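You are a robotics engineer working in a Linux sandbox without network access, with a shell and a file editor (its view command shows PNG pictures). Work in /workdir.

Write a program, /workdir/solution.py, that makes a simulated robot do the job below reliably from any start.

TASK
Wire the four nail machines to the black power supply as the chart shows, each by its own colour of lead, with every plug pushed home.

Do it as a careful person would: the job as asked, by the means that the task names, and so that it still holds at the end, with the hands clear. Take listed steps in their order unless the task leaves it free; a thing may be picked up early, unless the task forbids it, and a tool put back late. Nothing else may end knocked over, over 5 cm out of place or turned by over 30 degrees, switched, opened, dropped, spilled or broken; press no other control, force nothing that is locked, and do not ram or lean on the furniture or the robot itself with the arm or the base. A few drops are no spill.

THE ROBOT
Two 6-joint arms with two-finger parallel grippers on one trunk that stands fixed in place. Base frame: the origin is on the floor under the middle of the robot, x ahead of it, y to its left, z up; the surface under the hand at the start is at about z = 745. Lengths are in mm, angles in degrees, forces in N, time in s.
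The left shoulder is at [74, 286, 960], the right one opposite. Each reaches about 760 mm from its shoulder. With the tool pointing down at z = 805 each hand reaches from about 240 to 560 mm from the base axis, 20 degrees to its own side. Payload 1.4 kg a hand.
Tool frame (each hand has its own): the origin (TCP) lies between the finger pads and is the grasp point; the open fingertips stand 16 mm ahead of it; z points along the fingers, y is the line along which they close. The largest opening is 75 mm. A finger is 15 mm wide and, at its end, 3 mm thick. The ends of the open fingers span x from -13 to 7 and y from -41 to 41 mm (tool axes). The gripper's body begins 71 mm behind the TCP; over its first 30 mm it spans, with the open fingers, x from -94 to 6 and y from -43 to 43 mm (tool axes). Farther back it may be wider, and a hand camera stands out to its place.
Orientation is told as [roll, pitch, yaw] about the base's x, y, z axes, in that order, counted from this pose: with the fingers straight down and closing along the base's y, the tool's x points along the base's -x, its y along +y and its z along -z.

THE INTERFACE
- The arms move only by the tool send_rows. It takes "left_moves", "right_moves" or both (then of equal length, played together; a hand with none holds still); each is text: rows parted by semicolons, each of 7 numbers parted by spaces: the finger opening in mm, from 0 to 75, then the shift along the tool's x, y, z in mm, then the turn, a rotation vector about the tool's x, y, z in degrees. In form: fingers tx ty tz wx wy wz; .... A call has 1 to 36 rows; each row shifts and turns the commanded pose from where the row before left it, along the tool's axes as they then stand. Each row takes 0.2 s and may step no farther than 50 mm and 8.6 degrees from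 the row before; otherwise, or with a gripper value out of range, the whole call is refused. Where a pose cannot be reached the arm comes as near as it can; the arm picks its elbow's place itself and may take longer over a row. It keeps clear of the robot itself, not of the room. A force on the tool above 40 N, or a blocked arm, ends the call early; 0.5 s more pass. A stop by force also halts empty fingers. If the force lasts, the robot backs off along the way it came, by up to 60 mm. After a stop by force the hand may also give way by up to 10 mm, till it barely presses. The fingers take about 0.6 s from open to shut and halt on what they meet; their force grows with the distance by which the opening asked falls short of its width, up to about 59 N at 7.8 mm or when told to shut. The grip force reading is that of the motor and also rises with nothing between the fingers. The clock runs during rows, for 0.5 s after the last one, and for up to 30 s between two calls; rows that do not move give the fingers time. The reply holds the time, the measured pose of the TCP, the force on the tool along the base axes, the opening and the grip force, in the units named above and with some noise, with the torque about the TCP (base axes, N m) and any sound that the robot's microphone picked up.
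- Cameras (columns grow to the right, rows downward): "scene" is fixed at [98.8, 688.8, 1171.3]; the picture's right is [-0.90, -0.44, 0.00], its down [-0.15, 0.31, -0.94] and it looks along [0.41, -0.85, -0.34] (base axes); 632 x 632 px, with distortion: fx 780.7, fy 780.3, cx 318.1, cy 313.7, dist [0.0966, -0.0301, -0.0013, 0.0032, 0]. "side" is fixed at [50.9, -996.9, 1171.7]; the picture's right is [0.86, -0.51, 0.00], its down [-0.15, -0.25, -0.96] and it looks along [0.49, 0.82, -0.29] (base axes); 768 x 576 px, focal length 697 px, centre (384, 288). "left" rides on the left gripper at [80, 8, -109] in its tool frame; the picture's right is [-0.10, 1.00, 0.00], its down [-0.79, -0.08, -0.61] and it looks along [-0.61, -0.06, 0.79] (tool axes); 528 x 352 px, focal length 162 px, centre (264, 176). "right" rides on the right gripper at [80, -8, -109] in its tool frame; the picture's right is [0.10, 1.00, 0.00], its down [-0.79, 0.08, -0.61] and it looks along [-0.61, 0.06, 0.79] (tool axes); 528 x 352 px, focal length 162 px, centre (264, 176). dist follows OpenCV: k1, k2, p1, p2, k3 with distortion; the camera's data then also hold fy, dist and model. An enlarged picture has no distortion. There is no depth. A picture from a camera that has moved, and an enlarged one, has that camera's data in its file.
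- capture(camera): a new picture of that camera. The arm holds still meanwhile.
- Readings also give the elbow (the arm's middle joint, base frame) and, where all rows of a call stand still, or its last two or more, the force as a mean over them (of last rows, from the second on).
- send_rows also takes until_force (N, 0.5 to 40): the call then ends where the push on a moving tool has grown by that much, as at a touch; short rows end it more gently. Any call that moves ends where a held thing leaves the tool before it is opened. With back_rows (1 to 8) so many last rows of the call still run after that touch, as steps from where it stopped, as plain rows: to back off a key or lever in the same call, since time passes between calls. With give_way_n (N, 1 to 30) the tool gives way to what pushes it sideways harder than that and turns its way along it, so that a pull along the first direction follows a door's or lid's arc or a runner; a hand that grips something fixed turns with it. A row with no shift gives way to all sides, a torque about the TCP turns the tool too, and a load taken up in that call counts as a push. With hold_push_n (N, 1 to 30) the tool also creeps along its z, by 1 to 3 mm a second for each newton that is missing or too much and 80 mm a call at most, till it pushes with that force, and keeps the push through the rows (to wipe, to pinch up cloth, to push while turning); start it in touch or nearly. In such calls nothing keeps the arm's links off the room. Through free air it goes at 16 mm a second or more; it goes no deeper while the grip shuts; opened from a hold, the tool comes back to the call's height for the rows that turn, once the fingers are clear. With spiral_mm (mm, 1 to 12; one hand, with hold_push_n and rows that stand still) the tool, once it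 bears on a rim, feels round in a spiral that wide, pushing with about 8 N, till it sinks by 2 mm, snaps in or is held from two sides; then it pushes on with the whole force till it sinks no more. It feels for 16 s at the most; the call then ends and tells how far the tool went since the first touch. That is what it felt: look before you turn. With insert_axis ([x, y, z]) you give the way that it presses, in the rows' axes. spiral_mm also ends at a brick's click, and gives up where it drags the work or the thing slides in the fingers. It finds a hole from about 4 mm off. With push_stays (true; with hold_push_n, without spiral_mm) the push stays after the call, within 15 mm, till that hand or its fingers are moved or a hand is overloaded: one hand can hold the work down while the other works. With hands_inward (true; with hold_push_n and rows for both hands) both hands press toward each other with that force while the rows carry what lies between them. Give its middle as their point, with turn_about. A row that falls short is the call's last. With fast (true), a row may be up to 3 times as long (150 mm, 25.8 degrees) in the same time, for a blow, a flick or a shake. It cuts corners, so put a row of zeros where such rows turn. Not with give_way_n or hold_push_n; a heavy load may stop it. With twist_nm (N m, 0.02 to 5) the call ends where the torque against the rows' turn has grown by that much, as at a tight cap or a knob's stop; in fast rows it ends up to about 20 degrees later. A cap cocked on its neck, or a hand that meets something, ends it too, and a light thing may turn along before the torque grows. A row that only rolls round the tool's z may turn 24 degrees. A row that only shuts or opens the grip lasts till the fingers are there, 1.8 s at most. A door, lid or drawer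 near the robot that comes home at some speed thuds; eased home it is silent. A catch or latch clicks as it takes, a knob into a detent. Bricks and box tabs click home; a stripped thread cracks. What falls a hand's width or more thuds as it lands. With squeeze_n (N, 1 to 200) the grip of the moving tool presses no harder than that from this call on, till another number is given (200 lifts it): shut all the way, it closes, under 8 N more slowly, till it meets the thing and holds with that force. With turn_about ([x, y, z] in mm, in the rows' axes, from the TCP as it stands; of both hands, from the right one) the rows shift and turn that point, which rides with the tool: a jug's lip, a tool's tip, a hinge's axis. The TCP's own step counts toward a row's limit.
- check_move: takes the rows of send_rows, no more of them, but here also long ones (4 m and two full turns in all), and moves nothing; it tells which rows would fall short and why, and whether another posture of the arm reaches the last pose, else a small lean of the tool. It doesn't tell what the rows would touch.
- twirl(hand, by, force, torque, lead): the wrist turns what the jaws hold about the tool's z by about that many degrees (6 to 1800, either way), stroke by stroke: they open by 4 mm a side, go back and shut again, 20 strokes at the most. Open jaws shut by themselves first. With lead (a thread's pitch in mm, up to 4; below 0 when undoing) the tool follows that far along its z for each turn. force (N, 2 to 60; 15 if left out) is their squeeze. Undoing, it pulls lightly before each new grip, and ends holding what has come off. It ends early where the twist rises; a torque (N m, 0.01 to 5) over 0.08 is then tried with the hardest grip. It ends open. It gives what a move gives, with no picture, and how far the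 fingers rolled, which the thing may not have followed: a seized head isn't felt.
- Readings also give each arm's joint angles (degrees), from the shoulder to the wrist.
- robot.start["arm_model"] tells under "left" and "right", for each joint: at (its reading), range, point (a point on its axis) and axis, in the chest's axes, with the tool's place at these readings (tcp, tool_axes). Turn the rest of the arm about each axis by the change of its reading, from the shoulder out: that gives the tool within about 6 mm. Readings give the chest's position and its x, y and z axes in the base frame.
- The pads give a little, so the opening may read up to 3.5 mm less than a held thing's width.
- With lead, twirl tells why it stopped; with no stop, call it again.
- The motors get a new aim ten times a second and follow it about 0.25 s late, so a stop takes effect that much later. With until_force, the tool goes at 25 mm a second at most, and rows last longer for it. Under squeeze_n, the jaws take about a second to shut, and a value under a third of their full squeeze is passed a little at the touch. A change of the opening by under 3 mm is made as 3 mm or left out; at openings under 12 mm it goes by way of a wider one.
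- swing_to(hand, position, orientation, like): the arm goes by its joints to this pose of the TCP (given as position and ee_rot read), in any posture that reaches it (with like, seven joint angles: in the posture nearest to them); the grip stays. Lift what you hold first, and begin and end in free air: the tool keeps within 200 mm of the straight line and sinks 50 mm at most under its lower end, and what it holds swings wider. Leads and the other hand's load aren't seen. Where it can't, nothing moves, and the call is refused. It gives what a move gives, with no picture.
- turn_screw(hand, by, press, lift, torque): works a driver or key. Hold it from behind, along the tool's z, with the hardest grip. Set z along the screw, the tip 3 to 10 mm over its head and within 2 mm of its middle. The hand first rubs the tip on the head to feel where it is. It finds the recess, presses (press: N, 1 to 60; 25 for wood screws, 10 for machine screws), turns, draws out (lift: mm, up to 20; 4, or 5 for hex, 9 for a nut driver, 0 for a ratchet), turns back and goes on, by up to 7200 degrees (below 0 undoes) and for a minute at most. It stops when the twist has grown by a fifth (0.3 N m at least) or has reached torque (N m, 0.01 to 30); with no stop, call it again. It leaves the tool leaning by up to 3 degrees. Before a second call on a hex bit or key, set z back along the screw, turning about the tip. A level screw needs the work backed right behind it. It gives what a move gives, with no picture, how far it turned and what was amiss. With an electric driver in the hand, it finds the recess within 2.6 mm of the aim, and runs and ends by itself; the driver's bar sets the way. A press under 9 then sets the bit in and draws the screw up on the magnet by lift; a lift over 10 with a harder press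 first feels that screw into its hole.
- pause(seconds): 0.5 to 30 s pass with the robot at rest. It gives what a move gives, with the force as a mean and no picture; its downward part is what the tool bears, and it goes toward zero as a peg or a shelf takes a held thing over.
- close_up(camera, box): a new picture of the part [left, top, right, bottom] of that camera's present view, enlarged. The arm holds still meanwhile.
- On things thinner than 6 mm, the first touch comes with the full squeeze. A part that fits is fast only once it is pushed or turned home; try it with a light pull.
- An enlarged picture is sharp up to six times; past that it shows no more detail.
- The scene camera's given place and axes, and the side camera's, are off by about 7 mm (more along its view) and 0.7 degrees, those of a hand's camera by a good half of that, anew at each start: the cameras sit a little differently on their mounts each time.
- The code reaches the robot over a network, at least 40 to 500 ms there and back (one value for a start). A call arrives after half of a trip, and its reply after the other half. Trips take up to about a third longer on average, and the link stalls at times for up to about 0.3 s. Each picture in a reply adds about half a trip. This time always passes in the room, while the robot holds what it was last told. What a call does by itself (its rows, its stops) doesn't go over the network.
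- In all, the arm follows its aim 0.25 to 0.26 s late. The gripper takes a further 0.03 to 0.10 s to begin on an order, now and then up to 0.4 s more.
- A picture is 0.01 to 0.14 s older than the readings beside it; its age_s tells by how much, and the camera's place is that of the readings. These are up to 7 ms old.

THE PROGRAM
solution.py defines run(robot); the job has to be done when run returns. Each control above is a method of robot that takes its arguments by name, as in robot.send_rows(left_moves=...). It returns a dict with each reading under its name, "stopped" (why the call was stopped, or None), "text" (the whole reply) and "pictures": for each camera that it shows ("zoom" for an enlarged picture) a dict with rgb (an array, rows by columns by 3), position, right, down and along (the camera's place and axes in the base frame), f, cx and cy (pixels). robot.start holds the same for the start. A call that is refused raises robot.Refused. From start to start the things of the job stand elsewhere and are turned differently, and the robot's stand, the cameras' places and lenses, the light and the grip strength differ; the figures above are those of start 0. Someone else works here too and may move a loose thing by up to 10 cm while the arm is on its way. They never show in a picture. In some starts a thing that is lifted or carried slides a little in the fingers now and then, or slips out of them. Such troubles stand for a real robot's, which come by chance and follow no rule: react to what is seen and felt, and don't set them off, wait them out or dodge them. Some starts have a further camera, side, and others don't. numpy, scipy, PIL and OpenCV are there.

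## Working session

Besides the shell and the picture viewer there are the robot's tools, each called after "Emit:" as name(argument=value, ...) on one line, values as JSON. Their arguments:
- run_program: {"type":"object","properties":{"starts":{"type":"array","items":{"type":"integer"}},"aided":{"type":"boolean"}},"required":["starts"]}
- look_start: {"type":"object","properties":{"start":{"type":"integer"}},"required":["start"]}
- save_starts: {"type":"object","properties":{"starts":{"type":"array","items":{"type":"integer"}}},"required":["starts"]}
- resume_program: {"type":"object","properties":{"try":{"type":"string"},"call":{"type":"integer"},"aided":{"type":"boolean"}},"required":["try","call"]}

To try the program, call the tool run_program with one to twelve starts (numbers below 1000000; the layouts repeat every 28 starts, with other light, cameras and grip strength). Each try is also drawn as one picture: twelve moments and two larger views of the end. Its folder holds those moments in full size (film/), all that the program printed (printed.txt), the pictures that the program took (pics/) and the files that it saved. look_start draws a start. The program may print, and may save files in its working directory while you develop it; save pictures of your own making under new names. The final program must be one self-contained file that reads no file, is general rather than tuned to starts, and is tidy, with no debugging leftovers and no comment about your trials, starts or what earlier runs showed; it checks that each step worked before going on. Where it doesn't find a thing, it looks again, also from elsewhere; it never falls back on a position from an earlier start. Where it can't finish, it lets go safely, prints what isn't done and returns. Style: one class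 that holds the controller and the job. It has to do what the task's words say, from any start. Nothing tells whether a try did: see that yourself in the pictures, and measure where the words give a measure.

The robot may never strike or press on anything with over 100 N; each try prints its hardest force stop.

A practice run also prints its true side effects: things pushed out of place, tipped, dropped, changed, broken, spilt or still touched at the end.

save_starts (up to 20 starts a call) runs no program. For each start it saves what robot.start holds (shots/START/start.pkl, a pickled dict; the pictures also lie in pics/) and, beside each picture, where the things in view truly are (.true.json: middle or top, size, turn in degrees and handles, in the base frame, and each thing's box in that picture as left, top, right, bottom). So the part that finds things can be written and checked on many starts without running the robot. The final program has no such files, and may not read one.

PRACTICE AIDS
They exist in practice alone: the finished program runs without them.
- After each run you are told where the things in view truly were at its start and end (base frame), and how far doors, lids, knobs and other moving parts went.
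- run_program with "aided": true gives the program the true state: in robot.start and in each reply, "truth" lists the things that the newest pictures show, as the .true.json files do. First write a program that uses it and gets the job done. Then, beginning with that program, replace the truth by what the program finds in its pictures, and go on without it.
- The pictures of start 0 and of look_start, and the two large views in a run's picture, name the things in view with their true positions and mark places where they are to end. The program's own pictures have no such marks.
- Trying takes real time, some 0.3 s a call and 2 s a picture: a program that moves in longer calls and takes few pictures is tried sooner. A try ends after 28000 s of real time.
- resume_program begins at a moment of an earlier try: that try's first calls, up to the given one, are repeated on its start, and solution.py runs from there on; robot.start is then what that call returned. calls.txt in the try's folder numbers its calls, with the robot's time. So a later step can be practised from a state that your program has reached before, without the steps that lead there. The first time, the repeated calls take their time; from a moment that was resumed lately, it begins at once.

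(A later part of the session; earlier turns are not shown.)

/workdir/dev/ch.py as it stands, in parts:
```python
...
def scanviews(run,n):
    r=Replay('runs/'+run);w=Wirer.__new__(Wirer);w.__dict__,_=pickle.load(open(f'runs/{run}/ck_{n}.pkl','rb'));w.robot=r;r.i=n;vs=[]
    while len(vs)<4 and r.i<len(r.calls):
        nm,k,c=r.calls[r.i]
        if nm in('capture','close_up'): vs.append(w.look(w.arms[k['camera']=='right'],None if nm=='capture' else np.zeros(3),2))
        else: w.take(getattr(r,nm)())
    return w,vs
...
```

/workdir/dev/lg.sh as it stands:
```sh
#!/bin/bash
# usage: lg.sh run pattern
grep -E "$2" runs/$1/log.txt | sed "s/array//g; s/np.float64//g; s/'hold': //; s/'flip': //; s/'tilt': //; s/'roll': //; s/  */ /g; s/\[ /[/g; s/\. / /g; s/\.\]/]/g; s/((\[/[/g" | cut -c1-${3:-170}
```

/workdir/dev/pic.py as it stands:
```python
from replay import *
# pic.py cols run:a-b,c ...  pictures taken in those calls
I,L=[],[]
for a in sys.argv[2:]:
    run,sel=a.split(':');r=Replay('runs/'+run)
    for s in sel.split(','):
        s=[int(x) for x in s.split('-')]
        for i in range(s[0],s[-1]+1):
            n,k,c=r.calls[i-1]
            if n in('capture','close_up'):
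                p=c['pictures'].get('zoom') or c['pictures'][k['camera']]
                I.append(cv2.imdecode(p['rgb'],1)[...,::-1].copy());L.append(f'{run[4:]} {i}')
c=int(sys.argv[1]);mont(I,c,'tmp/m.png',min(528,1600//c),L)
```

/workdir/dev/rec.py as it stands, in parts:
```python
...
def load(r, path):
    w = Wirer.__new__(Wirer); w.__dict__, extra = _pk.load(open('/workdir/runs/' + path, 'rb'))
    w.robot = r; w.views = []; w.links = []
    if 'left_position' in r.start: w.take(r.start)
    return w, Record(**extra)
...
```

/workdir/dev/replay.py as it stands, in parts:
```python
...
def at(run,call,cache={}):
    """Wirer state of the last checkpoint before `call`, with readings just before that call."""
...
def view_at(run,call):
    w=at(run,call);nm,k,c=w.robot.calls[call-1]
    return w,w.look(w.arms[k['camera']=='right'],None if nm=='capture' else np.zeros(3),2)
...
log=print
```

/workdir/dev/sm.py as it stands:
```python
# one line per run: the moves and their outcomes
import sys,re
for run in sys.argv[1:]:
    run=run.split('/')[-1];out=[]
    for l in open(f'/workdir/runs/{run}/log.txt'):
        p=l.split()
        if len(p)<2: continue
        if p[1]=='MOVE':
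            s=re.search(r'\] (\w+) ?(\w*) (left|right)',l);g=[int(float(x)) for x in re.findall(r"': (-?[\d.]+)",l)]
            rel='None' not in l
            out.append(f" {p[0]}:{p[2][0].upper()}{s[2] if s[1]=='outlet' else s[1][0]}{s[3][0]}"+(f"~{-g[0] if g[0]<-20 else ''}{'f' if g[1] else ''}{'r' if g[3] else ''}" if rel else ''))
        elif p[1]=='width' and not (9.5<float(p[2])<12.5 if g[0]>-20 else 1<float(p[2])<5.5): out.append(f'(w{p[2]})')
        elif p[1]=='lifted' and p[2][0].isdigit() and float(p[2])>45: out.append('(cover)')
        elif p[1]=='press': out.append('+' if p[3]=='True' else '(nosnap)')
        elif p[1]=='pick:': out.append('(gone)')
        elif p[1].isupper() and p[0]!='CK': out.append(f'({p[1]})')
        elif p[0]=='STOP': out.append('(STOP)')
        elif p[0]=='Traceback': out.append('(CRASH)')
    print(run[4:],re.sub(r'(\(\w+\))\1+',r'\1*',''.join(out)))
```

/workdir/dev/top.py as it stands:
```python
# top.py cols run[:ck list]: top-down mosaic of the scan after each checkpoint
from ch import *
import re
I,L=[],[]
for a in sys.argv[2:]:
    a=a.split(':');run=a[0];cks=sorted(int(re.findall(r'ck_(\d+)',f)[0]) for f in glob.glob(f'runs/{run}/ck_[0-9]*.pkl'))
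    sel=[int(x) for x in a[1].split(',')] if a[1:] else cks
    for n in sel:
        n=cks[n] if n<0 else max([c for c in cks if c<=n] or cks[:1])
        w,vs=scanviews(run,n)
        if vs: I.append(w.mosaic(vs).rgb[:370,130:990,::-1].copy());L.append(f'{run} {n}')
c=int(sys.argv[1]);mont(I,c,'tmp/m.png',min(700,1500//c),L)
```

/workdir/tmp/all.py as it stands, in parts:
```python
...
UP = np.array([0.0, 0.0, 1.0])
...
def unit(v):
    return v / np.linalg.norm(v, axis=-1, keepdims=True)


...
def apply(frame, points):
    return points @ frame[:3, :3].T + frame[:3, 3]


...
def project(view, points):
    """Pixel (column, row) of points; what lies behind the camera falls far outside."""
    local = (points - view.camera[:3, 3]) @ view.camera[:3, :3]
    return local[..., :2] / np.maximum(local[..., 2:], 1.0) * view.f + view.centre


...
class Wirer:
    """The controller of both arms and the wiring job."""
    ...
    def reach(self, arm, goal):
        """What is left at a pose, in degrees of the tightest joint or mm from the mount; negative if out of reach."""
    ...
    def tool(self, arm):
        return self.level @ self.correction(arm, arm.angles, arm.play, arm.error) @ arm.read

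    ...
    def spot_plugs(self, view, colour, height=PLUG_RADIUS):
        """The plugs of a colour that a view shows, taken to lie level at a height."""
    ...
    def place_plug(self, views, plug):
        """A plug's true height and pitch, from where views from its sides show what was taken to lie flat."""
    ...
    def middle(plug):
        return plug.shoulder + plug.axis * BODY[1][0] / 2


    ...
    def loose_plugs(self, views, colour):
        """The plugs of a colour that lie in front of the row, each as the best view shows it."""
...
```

```bash
cd /workdir && export OMP_NUM_THREADS=1 OPENBLAS_NUM_THREADS=1 && python3 dev/sm.py runs/021_* runs/022_* | cut -c1-420
```

```text
start13  93:Gdl(nosnap)+ 168:G3l+ 222:B1r+ 269:Bbr+ 317:R4r+ 365:Rnr~50(cover) 397:Rnr~65 434:Rnl+ 486:Ywl~50 528:Ywl~f(gone) 540:Y2l~65r 577:Y2r+ 627:Ywl~100 670:Ywr~80f(w0.0) 693:Ywr~100f 737:Ywr~ 772:Ywr+
start14  93:B1r+ 146:Bbr+ 195:Gdl+ 242:G3l+ 290:Y2l+ 347:Ywl~ 383:Ywr+ 434:Rnr~ 472:Rnl+ 519:R4r+
start15  90:Gdl+ 143:G3l+ 194:Bbr~ 228:Bbr+ 280:B1r+ 332:R4r~50 370:R4l+ 412:Rnr~65 449:Rnl+ 503:Y2r~65 540:Y2l~ 572:Y2l+ 616:Ywl~50 650:Ywl+
start16  90:Gdl+ 137:G3l+ 190:Bbr+ 237:B1r+ 286:Ywr+ 338:Y2l+ 401:R4r~50 438:R4r+ 483:Rnr~50 523:Rnl+
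start17  90:G3l+ 137:Gdl+ 190:B1r+ 240:Bbr+ 291:Y2l+ 335:Ywl~ 369:Ywr+ 420:R4r+ 479:Rnr~50 519:Rnr~ 556:Rnl+
start18  93:Gdl+ 143:G3l+ 194:B1r+ 248:Bbr~120 289:Bbr(cover) 320:Bbr(cover) 349:Bbr~80 387:Bbr+ 434:Y2l+ 485:Ywl(STRAIN)*(AGAIN) 555:Ywl(STRAIN)*(AGAIN) 618:Ywl~50 653:Ywl+ 710:Rnr~ 744:Rnl+ 799:R4l~145 844:R4r(gone) 855:R4r(gone) 867:R4r~(gone) 879:R4r~(gone) 891:R4r~r(gone) 903:R4r(gone) 915:R4l~f 928:R4l~f(cover) 966:R4l 980:R4l 994:R4l~50 1032:R4l 1046:R4l 1060:R4l~50 1072:R4l~50 1084:R4l~65 1096:R4l 1110:R4l~50
start19  90:Gdl+ 138:G3l~ 172:G3l+ 219:B1r+ 273:Bbr+ 326:Ywl+ 389:Y2l+ 441:R4r~r 475:R4r(cover) 505:Rnr~ 541:Rnl+ 595:R4l~145 642:R4l(STRAIN)*(AGAIN) 709:R4l+(AGAIN)(NOTAGAIN) 827:Rnl(gone) 838:Rnl~50 850:Rnl~65(w13.7) 867:Rnl(gone) 879:Rnl~80(w13.7) 895:Rnl~100(STRAIN)* 942:Rnl~65 962:Rnl~65r 982:Rnl~65(STRAIN) 1018:Rnl~65 1074:Rnl~80(STRAIN) 1119:Rnl~120(STRAIN) 1156:Rnr~80f 1177:Rnr~65f 1197:Rnr~65f 1217:Rnl~145 1
start20  93:Gdl+ 142:G3l~ 176:G3l+ 223:B1r+ 274:Bbr+ 324:Ywl~ 361:Ywl+ 419:Y2l+ 470:R4r~r 505:R4r(cover) 535:Rnl~ 570:Rnl+ 627:R4l+
start21  90:Gdl+ 136:G3l~ 170:G3r+ 221:Bbr+ 273:B1r+ 328:Y2l+ 373:Ywr+ 424:R4r+ 482:Rnr~100 522:Rnl+
start22  90:Gdl+ 132:G3l+ 181:Bbr+ 230:B1r~r 265:B1r+ 315:Y2l+ 359:Ywl(gone) 371:Ywl~65 411:Ywl(gone) 423:Ywl~50(w0.0) 448:Ywl(gone) 460:Ywl~100 501:Ywr+ 554:Rnr~50 595:R4l~50 634:R4l(nosnap)* 697:Rnr~145 742:Rnl~65(cover) 776:Rnl(gone) 788:Rnl(gone) 800:Rnl~(gone) 812:Rnr~(gone) 823:Rnl~r(w18.5) 847:Rnl(gone) 859:Rnr~f(w19.2) 880:Rnl~80(cover) 923:Rnl+
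start23  90:Gdl+ 138:G3l+ 191:B1r+ 242:Bbr+ 295:R4r+ 347:Rnr~50 384:Rnl+ 445:Y2l(cover) 477:Y2l+ 525:Ywl~120 571:Ywl~50 609:Ywl+
start24  90:Gdl+ 135:G3l+ 186:B1r+ 237:Bbr~100 278:Bbr+ 329:Y2l~ 363:Y2l+ 419:Ywl~ 458:Ywr+ 507:R4r(w19.2) 529:R4r~50 567:R4r(w19.0) 589:Rnr~50 629:Rnr~ 666:Rnl+ 717:R4l(cover) 748:R4l~65 787:R4l+
start0  90:Gdl+ 141:Bbr+ 193:R4r+ 240:Y2l+ 291:B1r+ 345:G3l~100 387:G3l+ 443:Rnr~ 480:Ywl~65 520:Rnl+ 580:Ywr(cover) 613:Ywr(cover) 648:Ywr~100 694:Ywr+
start1  83:Bbl+ 136:R4l~ 171:R4l+ 216:Ywl+ 272:Y2l+ 319:G3l+ 369:Rnl+ 431:B1l+
start13  93:R4r+ 143:Bbr+ 192:Gdl+ 243:Y2l~r 283:Y2l(w0.0) 312:Y2l 330:Y2l~50(w0.0) 356:Y2l~65(w0.0) 383:Y2l~80 424:Y2l~ 464:Y2l(SHORT)*(gone) 488:Y2l(SHORT)*(gone) 512:Y2l+ 575:G3l(gone) 589:Ywl~80(w0.0) 615:B1r+ 671:Rnr~120 718:Rnl~80 759:Rnl+ 810:Ywl~100(w0.0) 838:Ywl~120(w1.0) 866:Ywr~145(SHORT) 915:Ywr+ 981:G3l~50 1021:G3l+
start18  93:Gdl+ 144:Bbr~80 184:Bbr+ 236:R4r+ 293:Y2l+ 346:B1r~80 390:G3l+ 450:Rnl~ 488:Rnl+ 550:B1r+ 614:Ywl(STRAIN)(SHORT)(AGAIN) 687:Ywl+
start19  90:Bbr+ 146:Gdl+ 195:B1r+ 246:R4r~r 285:R4r+ 345:G3l~ 382:G3l+ 438:Y2l~ 476:Y2l+ 528:Ywl(cover) 565:Ywl~50 607:Ywl+ 666:Rnr~120 715:Rnr~ 753:Rnl+
start2  90:R4r+ 141:Bbr+ 197:Gdl+ 243:Y2l+ 294:B1r+ 348:G3l+ 407:Ywl~ 446:Ywr+ 498:Rnr~65 544:Rnl+
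start22  90:R4r+ 138:Gdl+ 186:Bbr+ 238:G3l+ 289:Rnr~ 326:Ywl+ 379:Y2l~ 418:Y2l+ 466:B1r~r 503:B1r+ 563:Rnl(cover) 597:Rnl(cover) 633:Rnl(cover) 669:Rnl~100(STRAIN) 703:Rnl~(cover)(STRAIN) 747:Rnl~65(cover) 786:Rnl(cover) 822:Rnl~65r(cover) 861:Rnl+
start24  90:Bbr+ 144:Gdl+ 196:R4r(gone) 209:R4r~50 251:R4r+ 307:G3l+ 357:Y2l~ 396:Y2l+ 449:Ywl~50 491:Rnr~80 534:Ywr+ 587:Rnr~ 625:Rnl+ 677:B1r+
start25  90:R4r+ 141:Bbr+ 192:B1r+ 247:Gdl~100 290:Y2l+ 343:Ywr+ 400:Rnr~ 439:Rnl+
start26  90:Bbr+ 141:Gdl~ 179:Gdl+ 231:R4r+ 280:G3l+ 332:Y2l+ 391:Ywl~r 430:Ywl~ 470:Ywr+ 524:B1r+ 583:Rnr~65(cover) 620:Rnr~100 666:Rnl+
start27  93:Gdl+ 152:R4r+ 202:Bbr~(cover) 241:Bbr~145r(SHORT)* 272:Bbr~r 311:Bbr+ 365:B1r+ 420:Rnr~65(cover) 457:G3l~ 501:G3r+ 553:Y2r+ 610:Rnr~100 656:Rnl+ 713:Ywr~65(w14.0) 739:Ywr~ 781:Ywr+
start3  90:Gdl+ 145:Bbr+ 197:Y2l~ 233:Y2l~ 278:Y2l+ 329:G3l+ 384:B1r~ 421:B1r+ 472:R4r~r 511:R4r+ 559:Rnr~80(SHORT) 608:Rnl+ 654:Ywl~r 695:Ywr+
```

```bash
cd /workdir && dev/lg.sh 022_start13 "MOVE|placed|pick|width|lifted|SHORT" 150 | awk '($1>=243 && $1<=535) || ($1>=575 && $1<=614) || ($1>=810 && $1<=914)' | head -90
```

```text
243 MOVE yellow [460 -23 5] outlet 2 left {-13.0, 0, 8, 18} 8.6 [391., 28., 6]), 0)
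248 placed [459.72 -20.94 4.4 ] -102.0 2.0 [0.95 0.95]
252 pick [459.12 -22.96 1.29] -100.0 -1.0 [1 1]
260 width 10.5 [-0.61 -0.8 -0.65] [-0.66 0.19 -4.7 ]
265 lifted 0.0
283 MOVE yellow [417 -13 4] outlet 2 left {-13.0, 0, 35.0, 0} 1.7 None
288 placed [413.12 -10.08 11.55] -73.0 -37.0 [0.89 0.17]
292 pick [412.64 -8.39 9.06] -89.0 -36.0 [0.66 0.78]
301 width 0.0 [-0.96 0.47 -1.53] [-0.34 -1.71 -2.39]
312 MOVE yellow [418 -13 4] outlet 2 left {-13.0, 0, 35.0, 0} 6.2 None
317 placed [413.68 -11.61 11.59] -94.0 -10.0 [0.75 0.26]
321 pick [410.91 -11.11 10.51] -96.0 -9.0 [0.3 0.33]
330 MOVE yellow [418 -13 4] outlet 2 left {-50, 0, 25, 0} 7.1 [446., -89., 6]), -75)
335 placed cable [-2.53 3.63 20.31] 0.86
337 pick cable 1.0 0.96
345 width 0.0 [-0.66 1 -3.48] [-1.05 -0.71 -2.49]
356 MOVE yellow [418 -13 3] outlet 2 left {-65, 0, 5, 0} 8.0 [429., -90., 6]), -90)
361 placed cable [-1.8 1.97 13.05] 0.88
363 pick cable 2.5 0.8
372 width 0.0 [-0.24 -0.49 -2 ] [-0.16 1.05 -3.97]
383 MOVE yellow [418 -15 4] outlet 2 left {-80, 0, 5, 0} 8.8 [429., -90., 6]), -90)
388 placed cable [-0.71 0.49 4.7 ] 0.91
390 pick cable 1.5 0.84
398 width 2.4 [-0.59 0.26 -3.11] [-0.62 0.99 -2.4 ]
404 lifted 0.0
424 MOVE yellow [423 -85 4] outlet 2 left {-13.0, 0, 25, 0} 5.2 [442., -129., 6]), -90)
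429 placed [417.12 -84.42 11.04] -113.0 7.0 [0.87 0.84]
433 pick [416.78 -88.17 3.85] -109.0 0.0 [0.99 0.99]
440 width 10.5 [-0.74 -0.56 -0.85] [-1.84 1.51 -3.47]
445 lifted 0.0
464 MOVE yellow [445 -122 5] outlet 2 left {-13.0, 0, 35.0, 0} -0.5 None
466 SHORT 24: joint 4 at its end (1 is at the shoulder); short by 11.0 mm and 2.0 degrees
469 SHORT 1: joint 4 at its end (1 is at the shoulder); short by 10.0 mm and 1.0 degrees)
473 SHORT 1: joint 4 at its end (1 is at the shoulder); short by 13.0 mm and 2.0 degrees)
476 SHORT 1: joint 4 at its end (1 is at the shoulder); short by 15.0 mm and 2.0 degrees)
477 placed [444.02 -123.56 -0.48] -76.0 -43.0 [0.5 0.5]
477 pick: not there [0.5 0.5] -90.0
488 MOVE yellow [447 -126 5] outlet 2 left {-13.0, 0, 35.0, 0} 3.9 None
490 SHORT 24: joint 4 at its end (1 is at the shoulder); short by 17.0 mm and 3.0 degrees
493 SHORT 1: joint 4 at its end (1 is at the shoulder); short by 14.0 mm and 2.0 degrees)
497 SHORT 1: joint 4 at its end (1 is at the shoulder); short by 15.0 mm and 2.0 degrees)
500 SHORT 1: joint 4 at its end (1 is at the shoulder); short by 15.0 mm and 2.0 degrees)
501 placed [443.69 -123.48 1.64] -90.0 -17.0 [0.67 0.68]
501 pick: not there [0.67 0.68] -7.4007125444542154
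512 MOVE yellow [342 -94 5] outlet 2 left {-13.0, 0, 35.0, 0} 5.1 None
517 placed [344.31 -98.57 2 ] -103.0 -1.0 [1 1]
521 pick [342.6 -98.85 1.85] -103.0 -1.0 [1 1]
528 width 10.5 [-0.85 0.35 1.08] [-0.61 0.01 -2.64]
533 lifted 0.0
575 MOVE green [353 70 5] outlet 3 left {-13.0, 0, 35.0, 0} 8.5 None
580 placed [358.53 73.49 -0.26] -77.0 -72.0 [0.39 0.16]
580 pick: not there [0.39 0.16] -14.570406007098743
589 MOVE yellow [447 -123 5] wax warmer left {-80, 0, 25, 0} 9.2 [417., -24., 6]), 0)
594 placed cable [-1.59 5.3 8.8 ] 0.9
596 pick cable 1.5 0.81
604 width 0.0 [-0.64 -0.62 -2.28] [-2.19 0.01 -3.44]
810 MOVE yellow [444 -120 5] wax warmer left {-100, 0, 25, 0} 7.5 [430., -180., 6]), 0)
815 placed cable [-0.4 0.38 0.83] 0.93
817 pick cable 1.0 0.85
827 width 0.0 [0.47 -0.07 -3.29] [-2.31 2.17 -5.33]
838 MOVE yellow [446 -123 5] wax warmer left {-120, 0, 25, 0} 8.5 [429., -209., 6]), -15)
843 placed cable [-0.17 -0.82 -1.71] 0.92
845 pick cable 0.5 0.86
855 width 1.0 [-0.08 0.74 -3.14] [0.07 1.99 -4.43]
866 MOVE yellow [443 -118 5] wax warmer right {-145, 0, 5, 0} 9.9 [430., -219., 6]), 0)
870 placed cable [-2.04 -1.46 -1.79] 0.91
872 pick cable 0.0 0.88
881 width 2.7 [2.04 0.47 -1.14] [-2.1 -0.08 -5.06]
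887 SHORT 1: joint 4 at its end (1 is at the shoulder); short by 14.0 mm and 7.0 degrees)
```

```bash
cd /workdir && export OMP_NUM_THREADS=1 OPENBLAS_NUM_THREADS=1 && python3 dev/top.py 2 022_start13:90,243,283,464,589,810 2>&1 | tail -3
```

```text
(no output)
```

View /workdir/tmp/m.png

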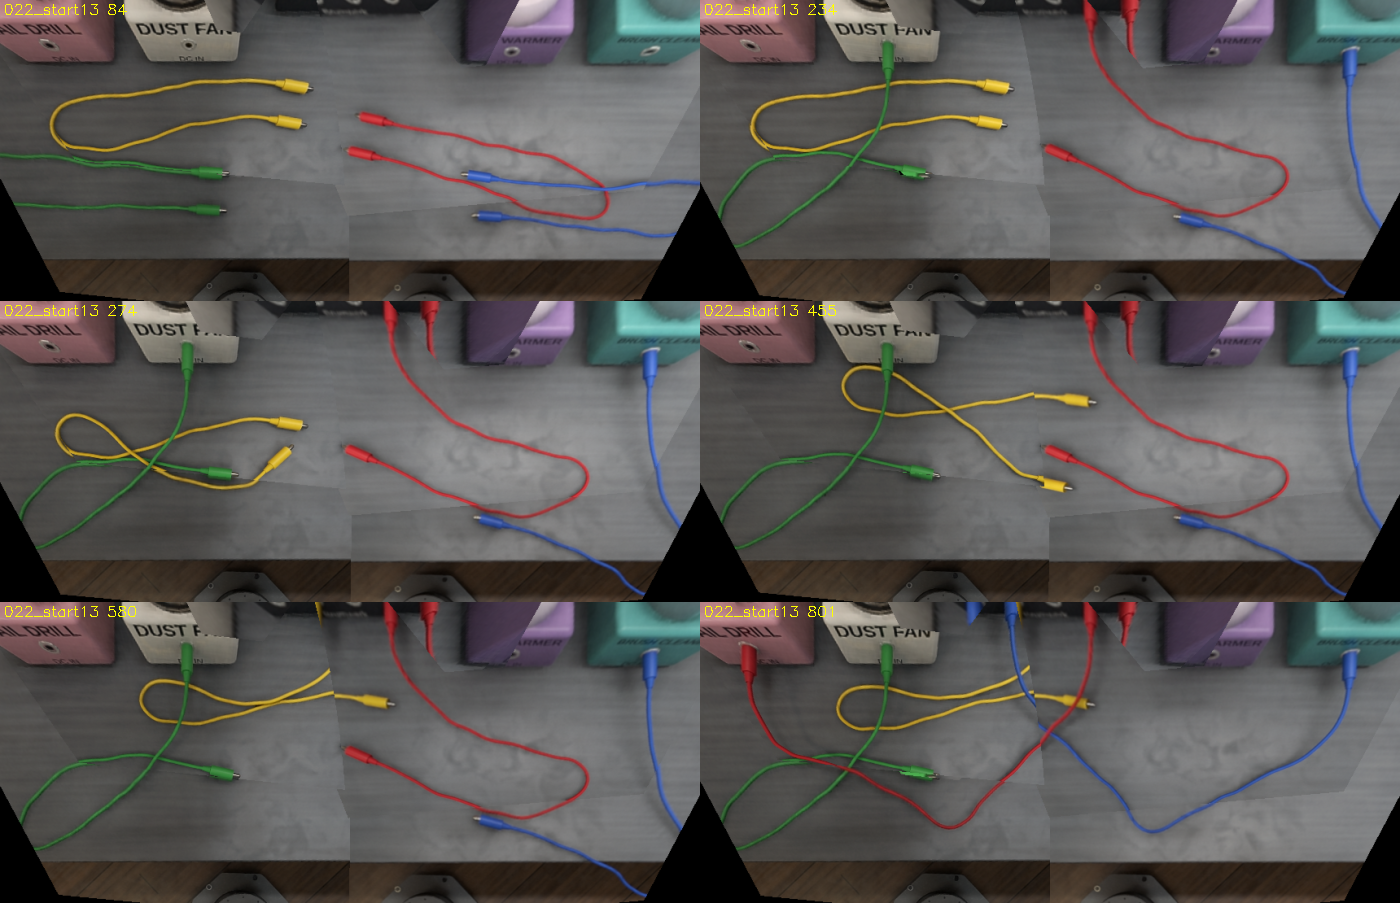

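```bash
cd /workdir && cat dev/replay.py dev/rec.py dev/x.py | cut -c1-220; grep -n -A32 "def look" src/20_survey.py | cut -c1-150
```

```text
import pickle,cv2,glob,sys,numpy as np,time
sys.path.insert(0,'/workdir/dev');from mont import mont
np.set_printoptions(precision=2,suppress=True,linewidth=200)
exec(compile(''.join(open(f).read() for f in sorted(glob.glob('/workdir/src/*.py'))),'/workdir/tmp/all.py','exec'))
open('/workdir/tmp/all.py','w').write(''.join(open(f).read() for f in sorted(glob.glob('/workdir/src/*.py'))))
class End(Exception): pass
class Replay:
    class Refused(Exception): pass
    def __init__(s,run): s.start,s.calls=pickle.load(open(run+'/rec.pkl','rb'));s.i=0
    def __getattr__(s,name):
        if name.startswith('__'): raise AttributeError(name)
        def f(**k):
            if s.i>=len(s.calls): raise End()
            n,kk,r=s.calls[s.i];s.i+=1
            if n!=name: raise End(f'{s.i}: {n} != {name}')
            r=dict(r);r['pictures']={n:{a:(cv2.imdecode(b,1) if a=='rgb' else b) for a,b in p.items()} for n,p in r['pictures'].items()}
            s.last=r;return r
        return f
import re as _re
def at(run,call,cache={}):
    """Wirer state of the last checkpoint before `call`, with readings just before that call."""
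    run='/workdir/runs/'+run
    if run not in cache: cache[run]=Replay(run)
    r=cache[run];cks=sorted(int(_re.findall(r'ck_(\d+)',f)[0]) for f in glob.glob(run+'/ck_[0-9]*.pkl'))
    n=max([c for c in cks if c<call] or cks[:1])
    w=Wirer.__new__(Wirer);w.__dict__,_=pickle.load(open(f'{run}/ck_{n}.pkl','rb'));w.robot=r
    for nm,k,c in r.calls[min(n,max(0,call-9)):call-1]:
        if nm=='send_rows': w.take(c)
    r.i=call-1;return w
def view_at(run,call):
    w=at(run,call);nm,k,c=w.robot.calls[call-1]
    return w,w.look(w.arms[k['camera']=='right'],None if nm=='capture' else np.zeros(3),2)
Wirer.log=lambda s,*a:print(*a)
Wirer.ck=lambda s:None
log=print


import pickle as _pk, time as _tm, traceback as _tb
np.set_printoptions(precision=2, suppress=True, linewidth=200)
_LOG = []
def log(*a): _LOG.append(' '.join(str(x) for x in a))
class Rec:
    def __init__(s, robot):
        s.r = robot; s.start = robot.start; s.Refused = robot.Refused; s.calls = []; s.last = robot.start
    def __getattr__(s, name):
        def f(**k):
            r = getattr(s.r, name)(**k)
            c = dict(r); c['pictures'] = {n: {a: (cv2.imencode('.png', b)[1] if a == 'rgb' else b) for a, b in p.items()} for n, p in r['pictures'].items()}
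            s.calls.append((name, k, c)); s.last = r
            if r['stopped']: log('  STOP', len(s.calls), r['stopped'])
            return r
        return f
def run(robot):
    r = Rec(robot)
    try: main(r)
    except Exception: log(_tb.format_exc()); print(_tb.format_exc()[-150:])
    _pk.dump((robot.start, r.calls), open('rec.pkl', 'wb'))
    open('log.txt', 'w').write('\n'.join(_LOG) + '\n')
def ck(w, name, **extra):
    d = {k: v for k, v in w.__dict__.items() if k not in ('robot', 'views', 'links')}
    log('CK', name, len(w.robot.calls))
    _pk.dump((d, extra), open(f'ck_{name}.pkl', 'wb'))
def load(r, path):
    w = Wirer.__new__(Wirer); w.__dict__, extra = _pk.load(open('/workdir/runs/' + path, 'rb'))
    w.robot = r; w.views = []; w.links = []
    if 'left_position' in r.start: w.take(r.start)
    return w, Record(**extra)
def extra_text(r):
    return [l for l in r.last['text'].split('\n') if not l.startswith(('t:', 'left', 'right', 'chest'))]
def truth(r, name):
    return [(t['centre'], t.get('yaw'), t.get('tilt')) for t in r.last.get('truth', []) if t['name'] == name]
np.set_printoptions(legacy='1.25')
Wirer.log = lambda s, *a: log(len(s.robot.calls), *a)
Wirer.ck = lambda s: ck(s, len(s.robot.calls))
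def state_at(r, run, call):
    """state of a recorded run just after `call` (aims rebuilt from the rows)"""
    import glob, re
    n = max(c for c in (int(re.findall(r'ck_(\d+)', f)[0]) for f in glob.glob(f'/workdir/runs/{run}/ck_[0-9]*.pkl')) if c <= call)
    w, _ = load(r, f'{run}/ck_{n}.pkl')
    for nm, k, c in _pk.load(open(f'/workdir/runs/{run}/rec.pkl', 'rb'))[1][n:call]:
        if nm == 'send_rows':
            w.take(c); a = w.arms['right_moves' in k]
            for row in k[a.name + '_moves'].split(';'):
                v = np.array(row.split(), float); a.opening = v[0]; a.aim = a.aim @ pose(turn(np.radians(v[4:])), v[1:4])
            if c['stopped'] or 'out of reach' in c['text']: a.aim = a.read
    return w
def fixed(r, w, cam, P, half=45):
    p = _pk.load(open('/workdir/runs/' + w.run + '/rec.pkl', 'rb'))[0]['pictures'][cam]
    d = apply(inverse(w.level), P) - p['position']; u = p['cx'] + p['f'] * (d @ p['right']) / (d @ p['along']); v = p['cy'] + p['f'] * (d @ p['down']) / (d @ p['along'])
    r.close_up(camera=cam, box=[int(u - half), int(v - half), int(u + half), int(v + half)])
def main(r):
    w = Wirer(r); w.work()
    if w.row:
        w.ck(); w.scan(150)
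        for a in w.arms: w.park(a)
3:    def look(self, arm, at=None, zoom=1.0):
4-        """A picture of the hand's camera, enlarged about a point if one is given."""
5-        view = Record(arm=arm, angles=arm.angles, play=arm.play, opening=arm.width, read=arm.read @ arm.mount,
6-                      f=arm.f, centre=arm.size / 2)
7-        if at is None:
8-            reply = self.robot.capture(camera=arm.name)
9-        else:
10-            self.locate(view)
11-            half = arm.size / zoom / 2
12-            middle = np.clip(project(view, at), half, arm.size - half)
13-            box = [int(round(edge)) for edge in np.r_[middle - half, middle + half]]
14-            reply = self.robot.close_up(camera=arm.name, box=box)
15-        picture = reply["pictures"][arm.name if at is None else "zoom"]
16-        view.rgb = np.clip(picture["rgb"] * arm.gains, 0, 255).astype(np.uint8)
17-        view.f, view.centre = picture["f"], np.array([picture["cx"], picture["cy"]]) - 0.5
18-        view.read = self.camera_of(picture)
19-        self.locate(view)
20-        return view
21-
22-    def locate(self, view):
23-        """Work out where the tool and the camera truly were for a view."""
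24-        arm, error = view.arm, view.arm.error
25-        view.tool = self.level @ self.correction(arm, view.angles, view.play, error) @ view.read @ inverse(arm.mount)
26-        view.camera = view.tool @ pose(turn(error[9:12]) @ arm.mount[:3, :3], arm.mount[:3, 3] + error[6:9])
27-
28-    def remember(self, view):
29-        """Add a view to the survey and link its features with those of the earlier ones."""
30-        rows, columns = np.indices(view.rgb.shape[:2])
31-        mask = in_sight(view, np.dstack([columns, rows])).astype(np.uint8)
32-        sift = cv2.SIFT_create(nfeatures=800, contrastThreshold=0.015)
33-        spots, keys = sift.detectAndCompute(cv2.cvtColor(view.rgb, cv2.COLOR_RGB2GRAY), mask)
34-        if len(spots) < 20:
35-            return
```

```bash
cd /workdir && export OMP_NUM_THREADS=1 OPENBLAS_NUM_THREADS=1 && python3 dev/pic.py 4 022_start13:283-292,575-580,425-429 2>&1 | tail -3
```

```text
(no output)
```

View /workdir/tmp/m.png

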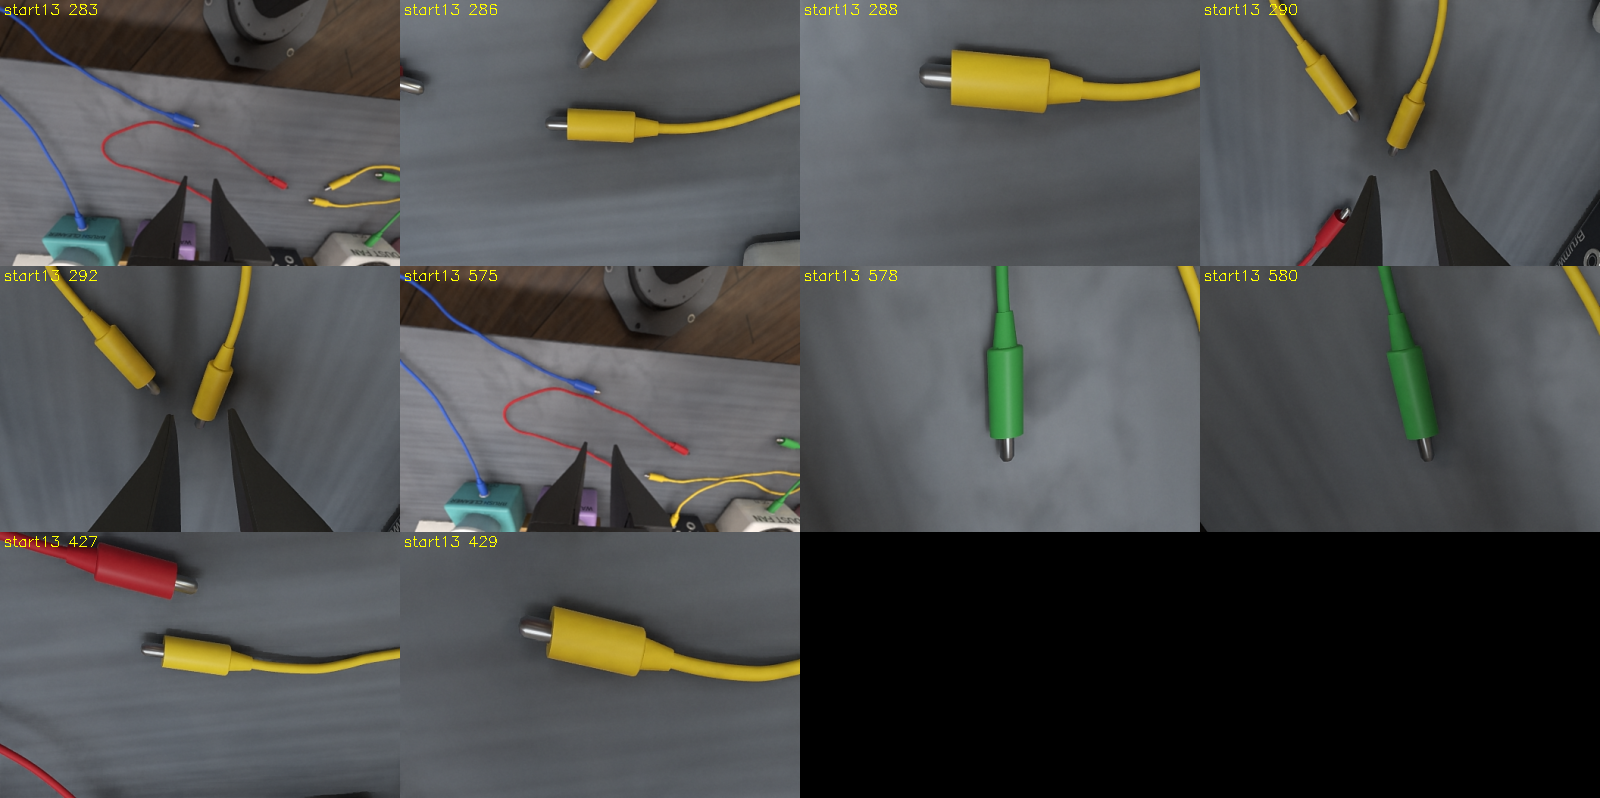

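```bash
cd /workdir && export OMP_NUM_THREADS=1 OPENBLAS_NUM_THREADS=1 && cat > dev/c24.py <<'E'
# cache the picks of runs: scan plug, side views, close views, truth
from ch import *
import re
Wirer.log=lambda s,*a:None
for run in sys.argv[2:][int(sys.argv[1])::2]:
    run=run.split('/')[-1];out=[]
    cks=sorted(int(re.findall(r'ck_(\d+)',f)[0]) for f in glob.glob(f'runs/{run}/ck_[0-9]*.pkl'))
    L=[l for l in open(f'runs/{run}/log.txt')]
    for l in L:
        p=l.split()
        if len(p)<2 or p[1]!='MOVE': continue
        n=int(p[0]);g=[int(float(x)) for x in re.findall(r"': (-?[\d.]+)",l)]
        if g[0]!=-13: continue
        sh=np.array(re.search(r'\[([^\]]*)\]',l)[1].split(),float)
        w,vs=scanviews(run,max(c for c in cks if c<n))
        P=w.loose_plugs(vs,p[2])
        if not P: continue
        plug=min(P,key=lambda q:np.linalg.norm(q.shoulder-sh))
        if np.linalg.norm(plug.shoulder-sh)>3: continue
        nxt=min(c for c in cks if c>n)
        calls=[i+1 for i in range(n,nxt) if w.robot.calls[i][0]=='close_up'][:4]
        views=[view_at(run,c)[1] for c in calls]
        T=[t for t in w.robot.calls[calls[0]-1][2].get('truth',[]) if t['name'].endswith('plug') and p[2] in t['name']]
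        d=dict(w.__dict__);d.pop('robot')
        out.append((n,d,plug,g,views,T))
    pickle.dump(out,open(f'tmp/pk_{run}.pkl','wb'));print(run,len(out),flush=True);at.__defaults__[0].clear()
E
(python3 dev/c24.py 0 runs/022_* > tmp/c0.txt 2>&1 &  python3 dev/c24.py 1 runs/022_* > tmp/c1.txt 2>&1; wait); cat tmp/c0.txt tmp/c1.txt | tail -14 | cut -c1-200; df -h /workdir | tail -1
```

```text
022_start0 11
022_start13 15
022_start19 13
022_start22 16
022_start25 7
022_start27 12
022_start1 8
022_start18 10
022_start2 9
022_start24 11
022_start26 11
022_start3 13
/dev/vda        252G  8.4G   73G  11% /
```

```bash
cd /workdir && export OMP_NUM_THREADS=1 OPENBLAS_NUM_THREADS=1 && cat > dev/t25.py <<'E'
from replay import *
Wirer.log=lambda s,*a:None
R=[]
for f in sorted(glob.glob('tmp/pk_*.pkl')):
    for n,d,plug,g,views,T in pickle.load(open(f,'rb')):
        w=Wirer.__new__(Wirer);w.__dict__=d
        p=w.place_plug(views[:2],plug)
        t=min(T,key=lambda t:np.linalg.norm(apply(w.level,np.array(t['centre']))-w.middle(plug)))
        tc=apply(w.level,np.array(t['centre']));tc[2]=t['centre'][2]-745
        flat=[min(w.spot_plugs(v,plug.colour),key=lambda q:np.linalg.norm(w.middle(q)-w.middle(plug)),default=None) for v in views[:2]]
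        F=np.array([plug.axis,np.cross(UP,plug.axis),UP])
        pitch=np.degrees(np.arcsin(p.axis[2]));err=w.middle(p)[2]-tc[2]
        base=unit(views[1].camera[:3,3]-views[0].camera[:3,3])
        R.append((err,pitch,90-t['tilt'],p.scores.min()))
        if p.scores.min()<0.8 or abs(err)>4 or abs(abs(pitch)-abs(90-t['tilt']))>5 or len(sys.argv)>1:
            print(f[11:-4],n,plug.colour[0],views[0].arm.name[0],'true z',tc[2].round(1),'tilt',t['tilt'],'| fit z',w.middle(p)[2].round(1),'pitch',pitch.round(),p.scores,'| flat',*[q and (F@(w.middle(q)-w.middle(plug))).round(1) for q in flat],[q and round(q.scores[0],2).item() for q in flat],'camx',abs(base@views[0].camera[:3,0]).round(1))
R=np.array(R);print(len(R),np.percentile(R[:,0],[5,25,50,75,95]))
E
python3 dev/t25.py 2>&1 | cut -c1-190 | head -50
```

```text
start13 143 b r true z 6.0 tilt 90 | fit z 1.7 pitch -2.0 [1. 1.] | flat [ 0.6 -0.5 -2. ] [ 1.1 -1.2 -1.5] [1.0, 1.0] camx 1.0
start13 192 g l true z 6.0 tilt 90 | fit z 1.9 pitch -1.0 [0.97 1.  ] | flat [ 1.5  1.5 -2.5] [ 1.   1.2 -2. ] [1.0, 1.0] camx 1.0
start13 283 y l true z 6.0 tilt 90 | fit z 19.9 pitch -37.0 [0.89 0.17] | flat [ 0.4  1.3 -0.6] [  1.3 -10.5   0.8] [1.0, 1.0] camx 0.1
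start13 312 y l true z 6.0 tilt 90 | fit z 14.1 pitch -10.0 [0.75 0.26] | flat [ 1.2  0.9 -0.9] [  1.5 -11.    0.5] [1.0, 1.0] camx 0.1
start13 424 y l true z 6.0 tilt 90 | fit z 9.4 pitch 7.0 [0.87 0.84] | flat [ 1.3  1.6 -1.2] [ 2.6 -2.5  0.2] [0.92, 0.88] camx 0.3
start13 464 y l true z 6.0 tilt 90 | fit z 9.0 pitch -43.0 [0.5 0.5] | flat None None [None, None] camx 0.6
start13 488 y l true z 6.0 tilt 90 | fit z 5.7 pitch -17.0 [0.67 0.68] | flat None None [None, None] camx 0.7
start13 575 g l true z 6.0 tilt 90 | fit z 13.0 pitch -72.0 [0.39 0.16] | flat [ 1.   3.7 -2.5] [ 1.5  3.9 -2.3] [1.0, 1.0] camx 1.0
start13 615 b r true z 6.0 tilt 90 | fit z 2.4 pitch 1.0 [0.76 0.8 ] | flat [ 2.2 -0.7 -3.9] [ 1.7 -1.5 -3. ] [1.0, 1.0] camx 1.0
start13 915 y r true z 7.0 tilt 87 | fit z 2.0 pitch -3.0 [1. 1.] | flat [ 0.2  0.1 -2.8] [ 1.2 -0.3 -2.6] [1.0, 1.0] camx 1.0
start2 141 b r true z 6.0 tilt 90 | fit z 0.5 pitch -2.0 [1. 1.] | flat [ 1.4  0.  -2.9] [ 1.  -0.3 -1.9] [1.0, 1.0] camx 1.0
start22 563 r l true z 6.0 tilt 90 | fit z 4.3 pitch -0.0 [0.74 1.  ] | flat [ 1.5 -2.   0. ] [ 3.2 -2.2 -2.5] [0.73, 0.99] camx 1.0
start25 90 r r true z 6.0 tilt 90 | fit z 1.9 pitch -1.0 [1. 1.] | flat [ 2.  -1.7 -1. ] [ 1.9 -1.4 -1. ] [1.0, 1.0] camx 1.0
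start26 179 g l true z 6.0 tilt 90 | fit z 1.9 pitch 0.0 [1. 1.] | flat [-0.9  1.2 -1.7] [-1.5  1.2 -2.6] [1.0, 1.0] camx 1.0
start26 391 y l true z 6.0 tilt 90 | fit z 9.5 pitch -31.0 [0.86 0.4 ] | flat [ 5.5  1.3 -0.3] [ 5.3  1.5 -0.9] [1.0, 0.48] camx 1.0
start3 384 b r true z 7.0 tilt 89 | fit z 2.4 pitch -3.0 [1. 1.] | flat [ 1.4  1.5 -2.8] [ 1.5  1.  -2.6] [1.0, 1.0] camx 1.0
136 [-3.98 -2.57 -1.52 -0.69  1.3 ]
```

```bash
cd /workdir && export OMP_NUM_THREADS=1 OPENBLAS_NUM_THREADS=1 && cat > dev/t26.py <<'E'
from replay import *
for c in (286,288,290,292,315,317,427,429,431):
    w,v=view_at('022_start13',c);a=v.arm;r=w.robot.calls[c-1][2];r0=w.robot.calls[c-2][2]
    print(c,np.degrees(a.angles),np.array(r['left_position'])-r0['left_position'],r['pictures']['zoom'].get('age_s'),'reach',round(w.reach(a,w.tool(a)),1),w.tool(a)[:3,3].round(),len(w.robot.calls[c-2][1]['left_moves'].split(';')), [l for l in r0['text'].split('\n') if not l.startswith(('t:','left','right','chest'))])
print(np.degrees(a.limits).T,np.degrees(a.error[:6]),a.error[6:])
E
python3 dev/t26.py 2>&1 | cut -c1-230 | head -30
```

```text
Traceback (most recent call last):
  File "/workdir/dev/t26.py", line 4, in <module>
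    print(c,np.degrees(a.angles),np.array(r['left_position'])-r0['left_position'],r['pictures']['zoom'].get('age_s'),'reach',round(w.reach(a,w.tool(a)),1),w.tool(a)[:3,3].round(),len(w.robot.calls[c-2][1]['left_moves'].split(';'))
                                          ~^^^^^^^^^^^^^^^^^
KeyError: 'left_position'
```

```bash
cd /workdir && export OMP_NUM_THREADS=1 OPENBLAS_NUM_THREADS=1 && sed -i "s/np.array(r\['left_position'\])-r0\['left_position'\]/(v.read-a.read@a.mount)[:3,3]/" dev/t26.py; python3 dev/t26.py 2>&1 | cut -c1-230 | head -30
```

```text
286 [ 40.   36.5  74.1  63.4 101.2  38.2] [0.33 0.13 0.28] 0.069 reach 24.8 [386.   8. 149.] 20 []
288 [ 35.5  59.1  34.1  79.7 101.3  34.1] [0.42 0.1  0.07] 0.086 reach 7.5 [464.  -8. 149.] 5 []
290 [ 40.8  57.5  52.1  74.1  90.6 -32.6] [0.24 0.03 0.01] 0.088 reach 14.1 [412.   5.  86.] 12 []
292 [ 41.2  57.8  58.8  66.7  90.3 -36.5] [-0.02  0.23 -0.39] 0.092 reach 21.3 [410.   5.  54.] 5 []
315 [ 40.   37.2  72.5  64.3 101.5  38.3] [ 0.25 -0.22 -0.06] 0.067 reach 23.9 [390.   7. 151.] 20 []
317 [ 35.3  59.8  32.7  80.4 101.1  33.9] [ 0.4   0.28 -0.18] 0.095 reach 5.4 [466.  -7. 149.] 5 []
427 [ 52.7  34.7  79.4  52.2 115.3  48.1] [ 0.05  0.19 -0.28] 0.078 reach 35.7 [359. -58. 146.] 22 []
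429 [ 47.7  52.5  48.8  62.9 114.4  43.2] [ 0.17 -0.1  -0.22] 0.086 reach 21.4 [433. -85. 147.] 5 []
431 [ 40.2  60.5  48.4  68.4  68.1 -71.7] [-0.18 -0.2  -0.03] 0.08 reach 19.6 [425. -66.  76.] 18 []
[[-148.  -88.    2.  -88.    2. -118.]
 [ 173.  118.  175.   88.  178.  118.]] [ 1.2  -0.47  0.65 -5.54 -2.7   1.84] [ 1.97  0.43 -1.14 -0.01  0.01 -0.    0.    0.    0.    0.  ]
```

```bash
cd /workdir && export OMP_NUM_THREADS=1 OPENBLAS_NUM_THREADS=1 && cat > dev/t27.py <<'E'
from replay import *
Wirer.log=lambda s,*a:None
for f in sorted(glob.glob('tmp/pk_*.pkl')):
    for n,d,plug,g,views,T in pickle.load(open(f,'rb')):
        base=unit(views[1].camera[:3,3]-views[0].camera[:3,3])
        if abs(base@views[0].camera[:3,0])>0.85: continue
        w=Wirer.__new__(Wirer);w.__dict__=d
        flat=[min(w.spot_plugs(v,plug.colour),key=lambda q:np.linalg.norm(w.middle(q)-w.middle(plug)),default=None) for v in views]
        s=''
        for v,q in zip(views,flat):
            if q: s+=f" | {((project(v,w.middle(q))-v.centre)/v.f).round(2)} {(w.middle(q)-w.middle(plug)).round(1)} el {np.degrees(v.angles[2]).round()}"
        print(f[11:-4],n,s)
import json
print([ (f.split('/')[1],k) for f in sorted(glob.glob('shots/*/start.pkl')) for k,p in pickle.load(open(f,'rb'))['pictures'].items() if 'dist' in p and k in('left','right')])
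w,v=view_at('022_start13',288);r=w.robot.calls[287];print(r[1],{k:x for k,x in r[2]['pictures']['zoom'].items() if k!='rgb'},v.rgb.shape,r[2]['text'][:300]);print({k:x for k,x in w.robot.start['pictures']['left'].items() if k!='rgb'})
E
python3 dev/t27.py 2>&1 | cut -c1-420 | head -30
```

```text
start13 243  | [-0.03 -0.4 ] [ 0.8  1.6 -1.3] el 89.0 | [ 0.02 -0.73] [ 0.2  1.1 -1.1] el 64.0 | [-0.33 -0.18] [-43.2  10.1  -1.2] el 78.0 | [-0.33 -0.11] [-44.2   9.9  -0.8] el 81.0
start13 283  | [-0.03 -0.37] [ 1.2 -0.6 -0.6] el 74.0 | [-0.01 -0.84] [-10.6   0.3   0.8] el 34.0 | [-0.2  -0.34] [-47.2  11.3  -1.2] el 52.0 | [-0.21 -0.25] [-45.4  10.9  -0.7] el 59.0
start13 312  | [-0.03 -0.39] [ 0.7 -1.3 -0.9] el 72.0 | [-0.01 -0.84] [-11.1  -0.2   0.5] el 33.0 | [ 0.01 -0.39] [-1.1 -2.2 -1.2] el 86.0 | [-0.26 -0.26] [-43.8  10.9  -0.7] el 89.0
start13 424  | [-0.06 -0.4 ] [ 1.1 -1.8 -1.2] el 79.0 | [ 0.02 -0.75] [-3.2 -1.8  0.2] el 49.0 | [-0.02 -0.34] [-8.3 -3.2 -0.1] el 48.0 | [-0.38 -0.14] [-71.9  12.3  -0.5] el 58.0
start13 464 
start13 488 
start22 703  | [ 0.15 -0.69] [ 1.5 -0.1 -0.9] el 63.0 | [-0.15 -0.47] [ 2.6 -0.3 -1.4] el 93.0 | [ 0.01 -0.3 ] [ 0.3 -0.5 -1.4] el 53.0
start27 93  | [-0.09 -0.39] [ 1.2  1.8 -0.6] el 67.0 | [ 0.03 -0.69] [ 0.8  1.2 -0.1] el 25.0 | [-0.04 -0.36] [ 0.7 -0.2 -0.1] el 64.0 | [-0.38 -0.22] [-39.7  24.2   0.7] el 68.0
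start27 739  | [ 0.07 -0.4 ] [-0.8  0.6  2.4] el 102.0 | [-0.06 -0.75] [-2.1  0.6  2.6] el 76.0
[]
{'camera': 'left', 'box': [210, 19, 315, 89]} {'position': array([360.7,  21.3, 988.6]), 'right': array([0.1 , 0.99, 0.11]), 'down': array([ 0.64, -0.15,  0.75]), 'along': array([ 0.76, -0.01, -0.65]), 'f': 812.2, 'cx': 271.5, 'cy': 789.5, 'age_s': 0.086} (352, 528, 3) 5.03 times; it has an f, cx and cy of its own
{'position': array([ 184.5,   67.7, 1127.6]), 'right': array([0.1 , 0.99, 0.02]), 'down': array([ 0.79, -0.09,  0.6 ]), 'along': array([ 0.6 , -0.05, -0.8 ]), 'f': 161.5, 'cx': 264.0, 'cy': 176.0, 'age_s': 0.082}
```

```bash
cd /workdir && export OMP_NUM_THREADS=1 OPENBLAS_NUM_THREADS=1 && python3 dev/top.py 2 022_start22:563,669,747,861 022_start18:614,687 022_start27:202,241 2>&1 | tail -3; dev/lg.sh 022_start22 "MOVE|seen red|lifted|STRAIN" 150 | awk '$1>=563' | head -40; dev/lg.sh 022_start18 "MOVE|lifted|STRAIN|SHORT|AGAIN|inspect" 150 | awk '$1>=614' | head;  dev/lg.sh 022_start27 "MOVE|lifted|STRAIN|SHORT|AGAIN" 150 | awk '$1>=202 && $1<=272' | head; dev/lg.sh 022_start3 "MOVE|lifted|STRAIN|SHORT|AGAIN" 150 | awk '$1>=559 && $1<=607' | head
```

```text
563 seen red 397.0 -63.0 18 0.92 13:1.0
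563 MOVE red [397 -63 6] nail drill left {-13.0, 0, 35.0, 0} 10.3 None
584 lifted 222.375
597 seen red 394.0 -61.0 16 0.91 13:1.0c 50:1.0c 65:1.0c 80:1.0c
597 MOVE red [394 -61 5] nail drill left {-13.0, 0, 35.0, 0} 22.6 None
620 lifted 342.3125
633 seen red 392.0 -58.0 23 0.94 13:1.0c
633 MOVE red [392 -58 4] nail drill left {-13.0, 0, 35.0, 0} 27.2 None
656 lifted 285.125
669 seen red 388.0 -58.0 24 0.94 13:1.0c 50:1.0c 65:1.0c 80:1.0c 100:1.0 120:1.0 145:1.0c
669 MOVE red [388 -58 5] nail drill left {-100, 0, 5, 0} 17.5 [373., 206., 6]), 15)
691 STRAIN [-21.95 -16.41 6.45]
703 seen red 390.0 -54.0 27 0.83 13:1.0c
703 MOVE red [390 -54 5] nail drill left {-13.0, 0, 5, 0} 30.5 [348., 163., 6]), 0)
727 lifted 197.5
731 STRAIN [-27.12 27.39 -5.64]
747 seen red 365.0 51.0 8 0.8 13:1.0c 50:0.7 65:0.0 80:0.0 100:0.0c 120:1.0c 145:1.0c
747 MOVE red [365 51 6] nail drill left {-65, 0, 5, 0} 7.9 [348., 163., 6]), 0)
771 lifted 49.5
786 seen red 363.0 50.0 20 0.95 13:0.6 50:1.0 65:0.0 80:0.0 100:0.0c 120:0.0c 145:1.0c
786 MOVE red [363 50 5] nail drill left {-13.0, 0, 35.0, 0} 7.4 None
809 lifted 83.1875
822 seen red 362.0 46.0 19 0.92 13:0.6 50:1.0 65:0.0 80:0.0c 100:0.0c 120:1.0c 145:0.1c
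822 MOVE red [362 46 5] nail drill left {-65, 0, 8, 18} 11.7 [348., 163., 6]), 0)
847 lifted 80.5625
861 seen red 360.0 39.0 11 0.91 13:0.0 50:0.7 65:0.0 80:0.0 100:0.0c 120:0.8c 145:1.0c
861 MOVE red [360 39 4] nail drill left {-13.0, 0, 35.0, 0} 8.2 None
884 lifted 44.125
614 MOVE yellow [374 103 4] wax warmer left {-13.0, 0, 35.0, 0} 2.9 None
634 lifted 6.5
640 STRAIN [-1.59 -15.52 6.91]
645 SHORT 2: the arm can't take that pose from this posture; short by 3.0 mm and 1.0 degr
678 AGAIN wax warmer [0.13 0.27 -0.07] 0.022846280549394304
687 MOVE yellow [392 -173 4] wax warmer left {-13.0, 0, 35.0, 0} 1.6 None
707 lifted 0.0
713 inspect [-11.8 0.22 23.41] [-0.82 -0 0.57] [0.87] [(0.76, ([0.04, -0.81, 0.07]))]
202 MOVE blue [389 -288 3] brush cleaner right {-13.0, 0, 5, 0} 4.9 [474., -256., 6]), 18)
228 lifted 84.625
241 MOVE blue [390 -289 3] brush cleaner right {-145, 0, 8, 18} 6.7 [371., -227., 6]), -72)
259 SHORT 2: joint 4 at its end (1 is at the shoulder); short by 19.0 mm and 0.0 degrees)
261 SHORT 2: joint 4 at its end (1 is at the shoulder); short by 7.0 mm and 0.0 degrees)
272 MOVE blue [385 -301 3] brush cleaner right {-13.0, 0, 8, 18} 4.2 [457., -301., 6]), 63)
559 MOVE red [384 18 5] nail drill right {-80, 0, 25, 0} 9.1 [353., 299., 6]), 62)
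582 lifted 24.625
591 SHORT 2: the arm can't take that pose from this posture; short by 4.0 mm and 0.0 degr
```

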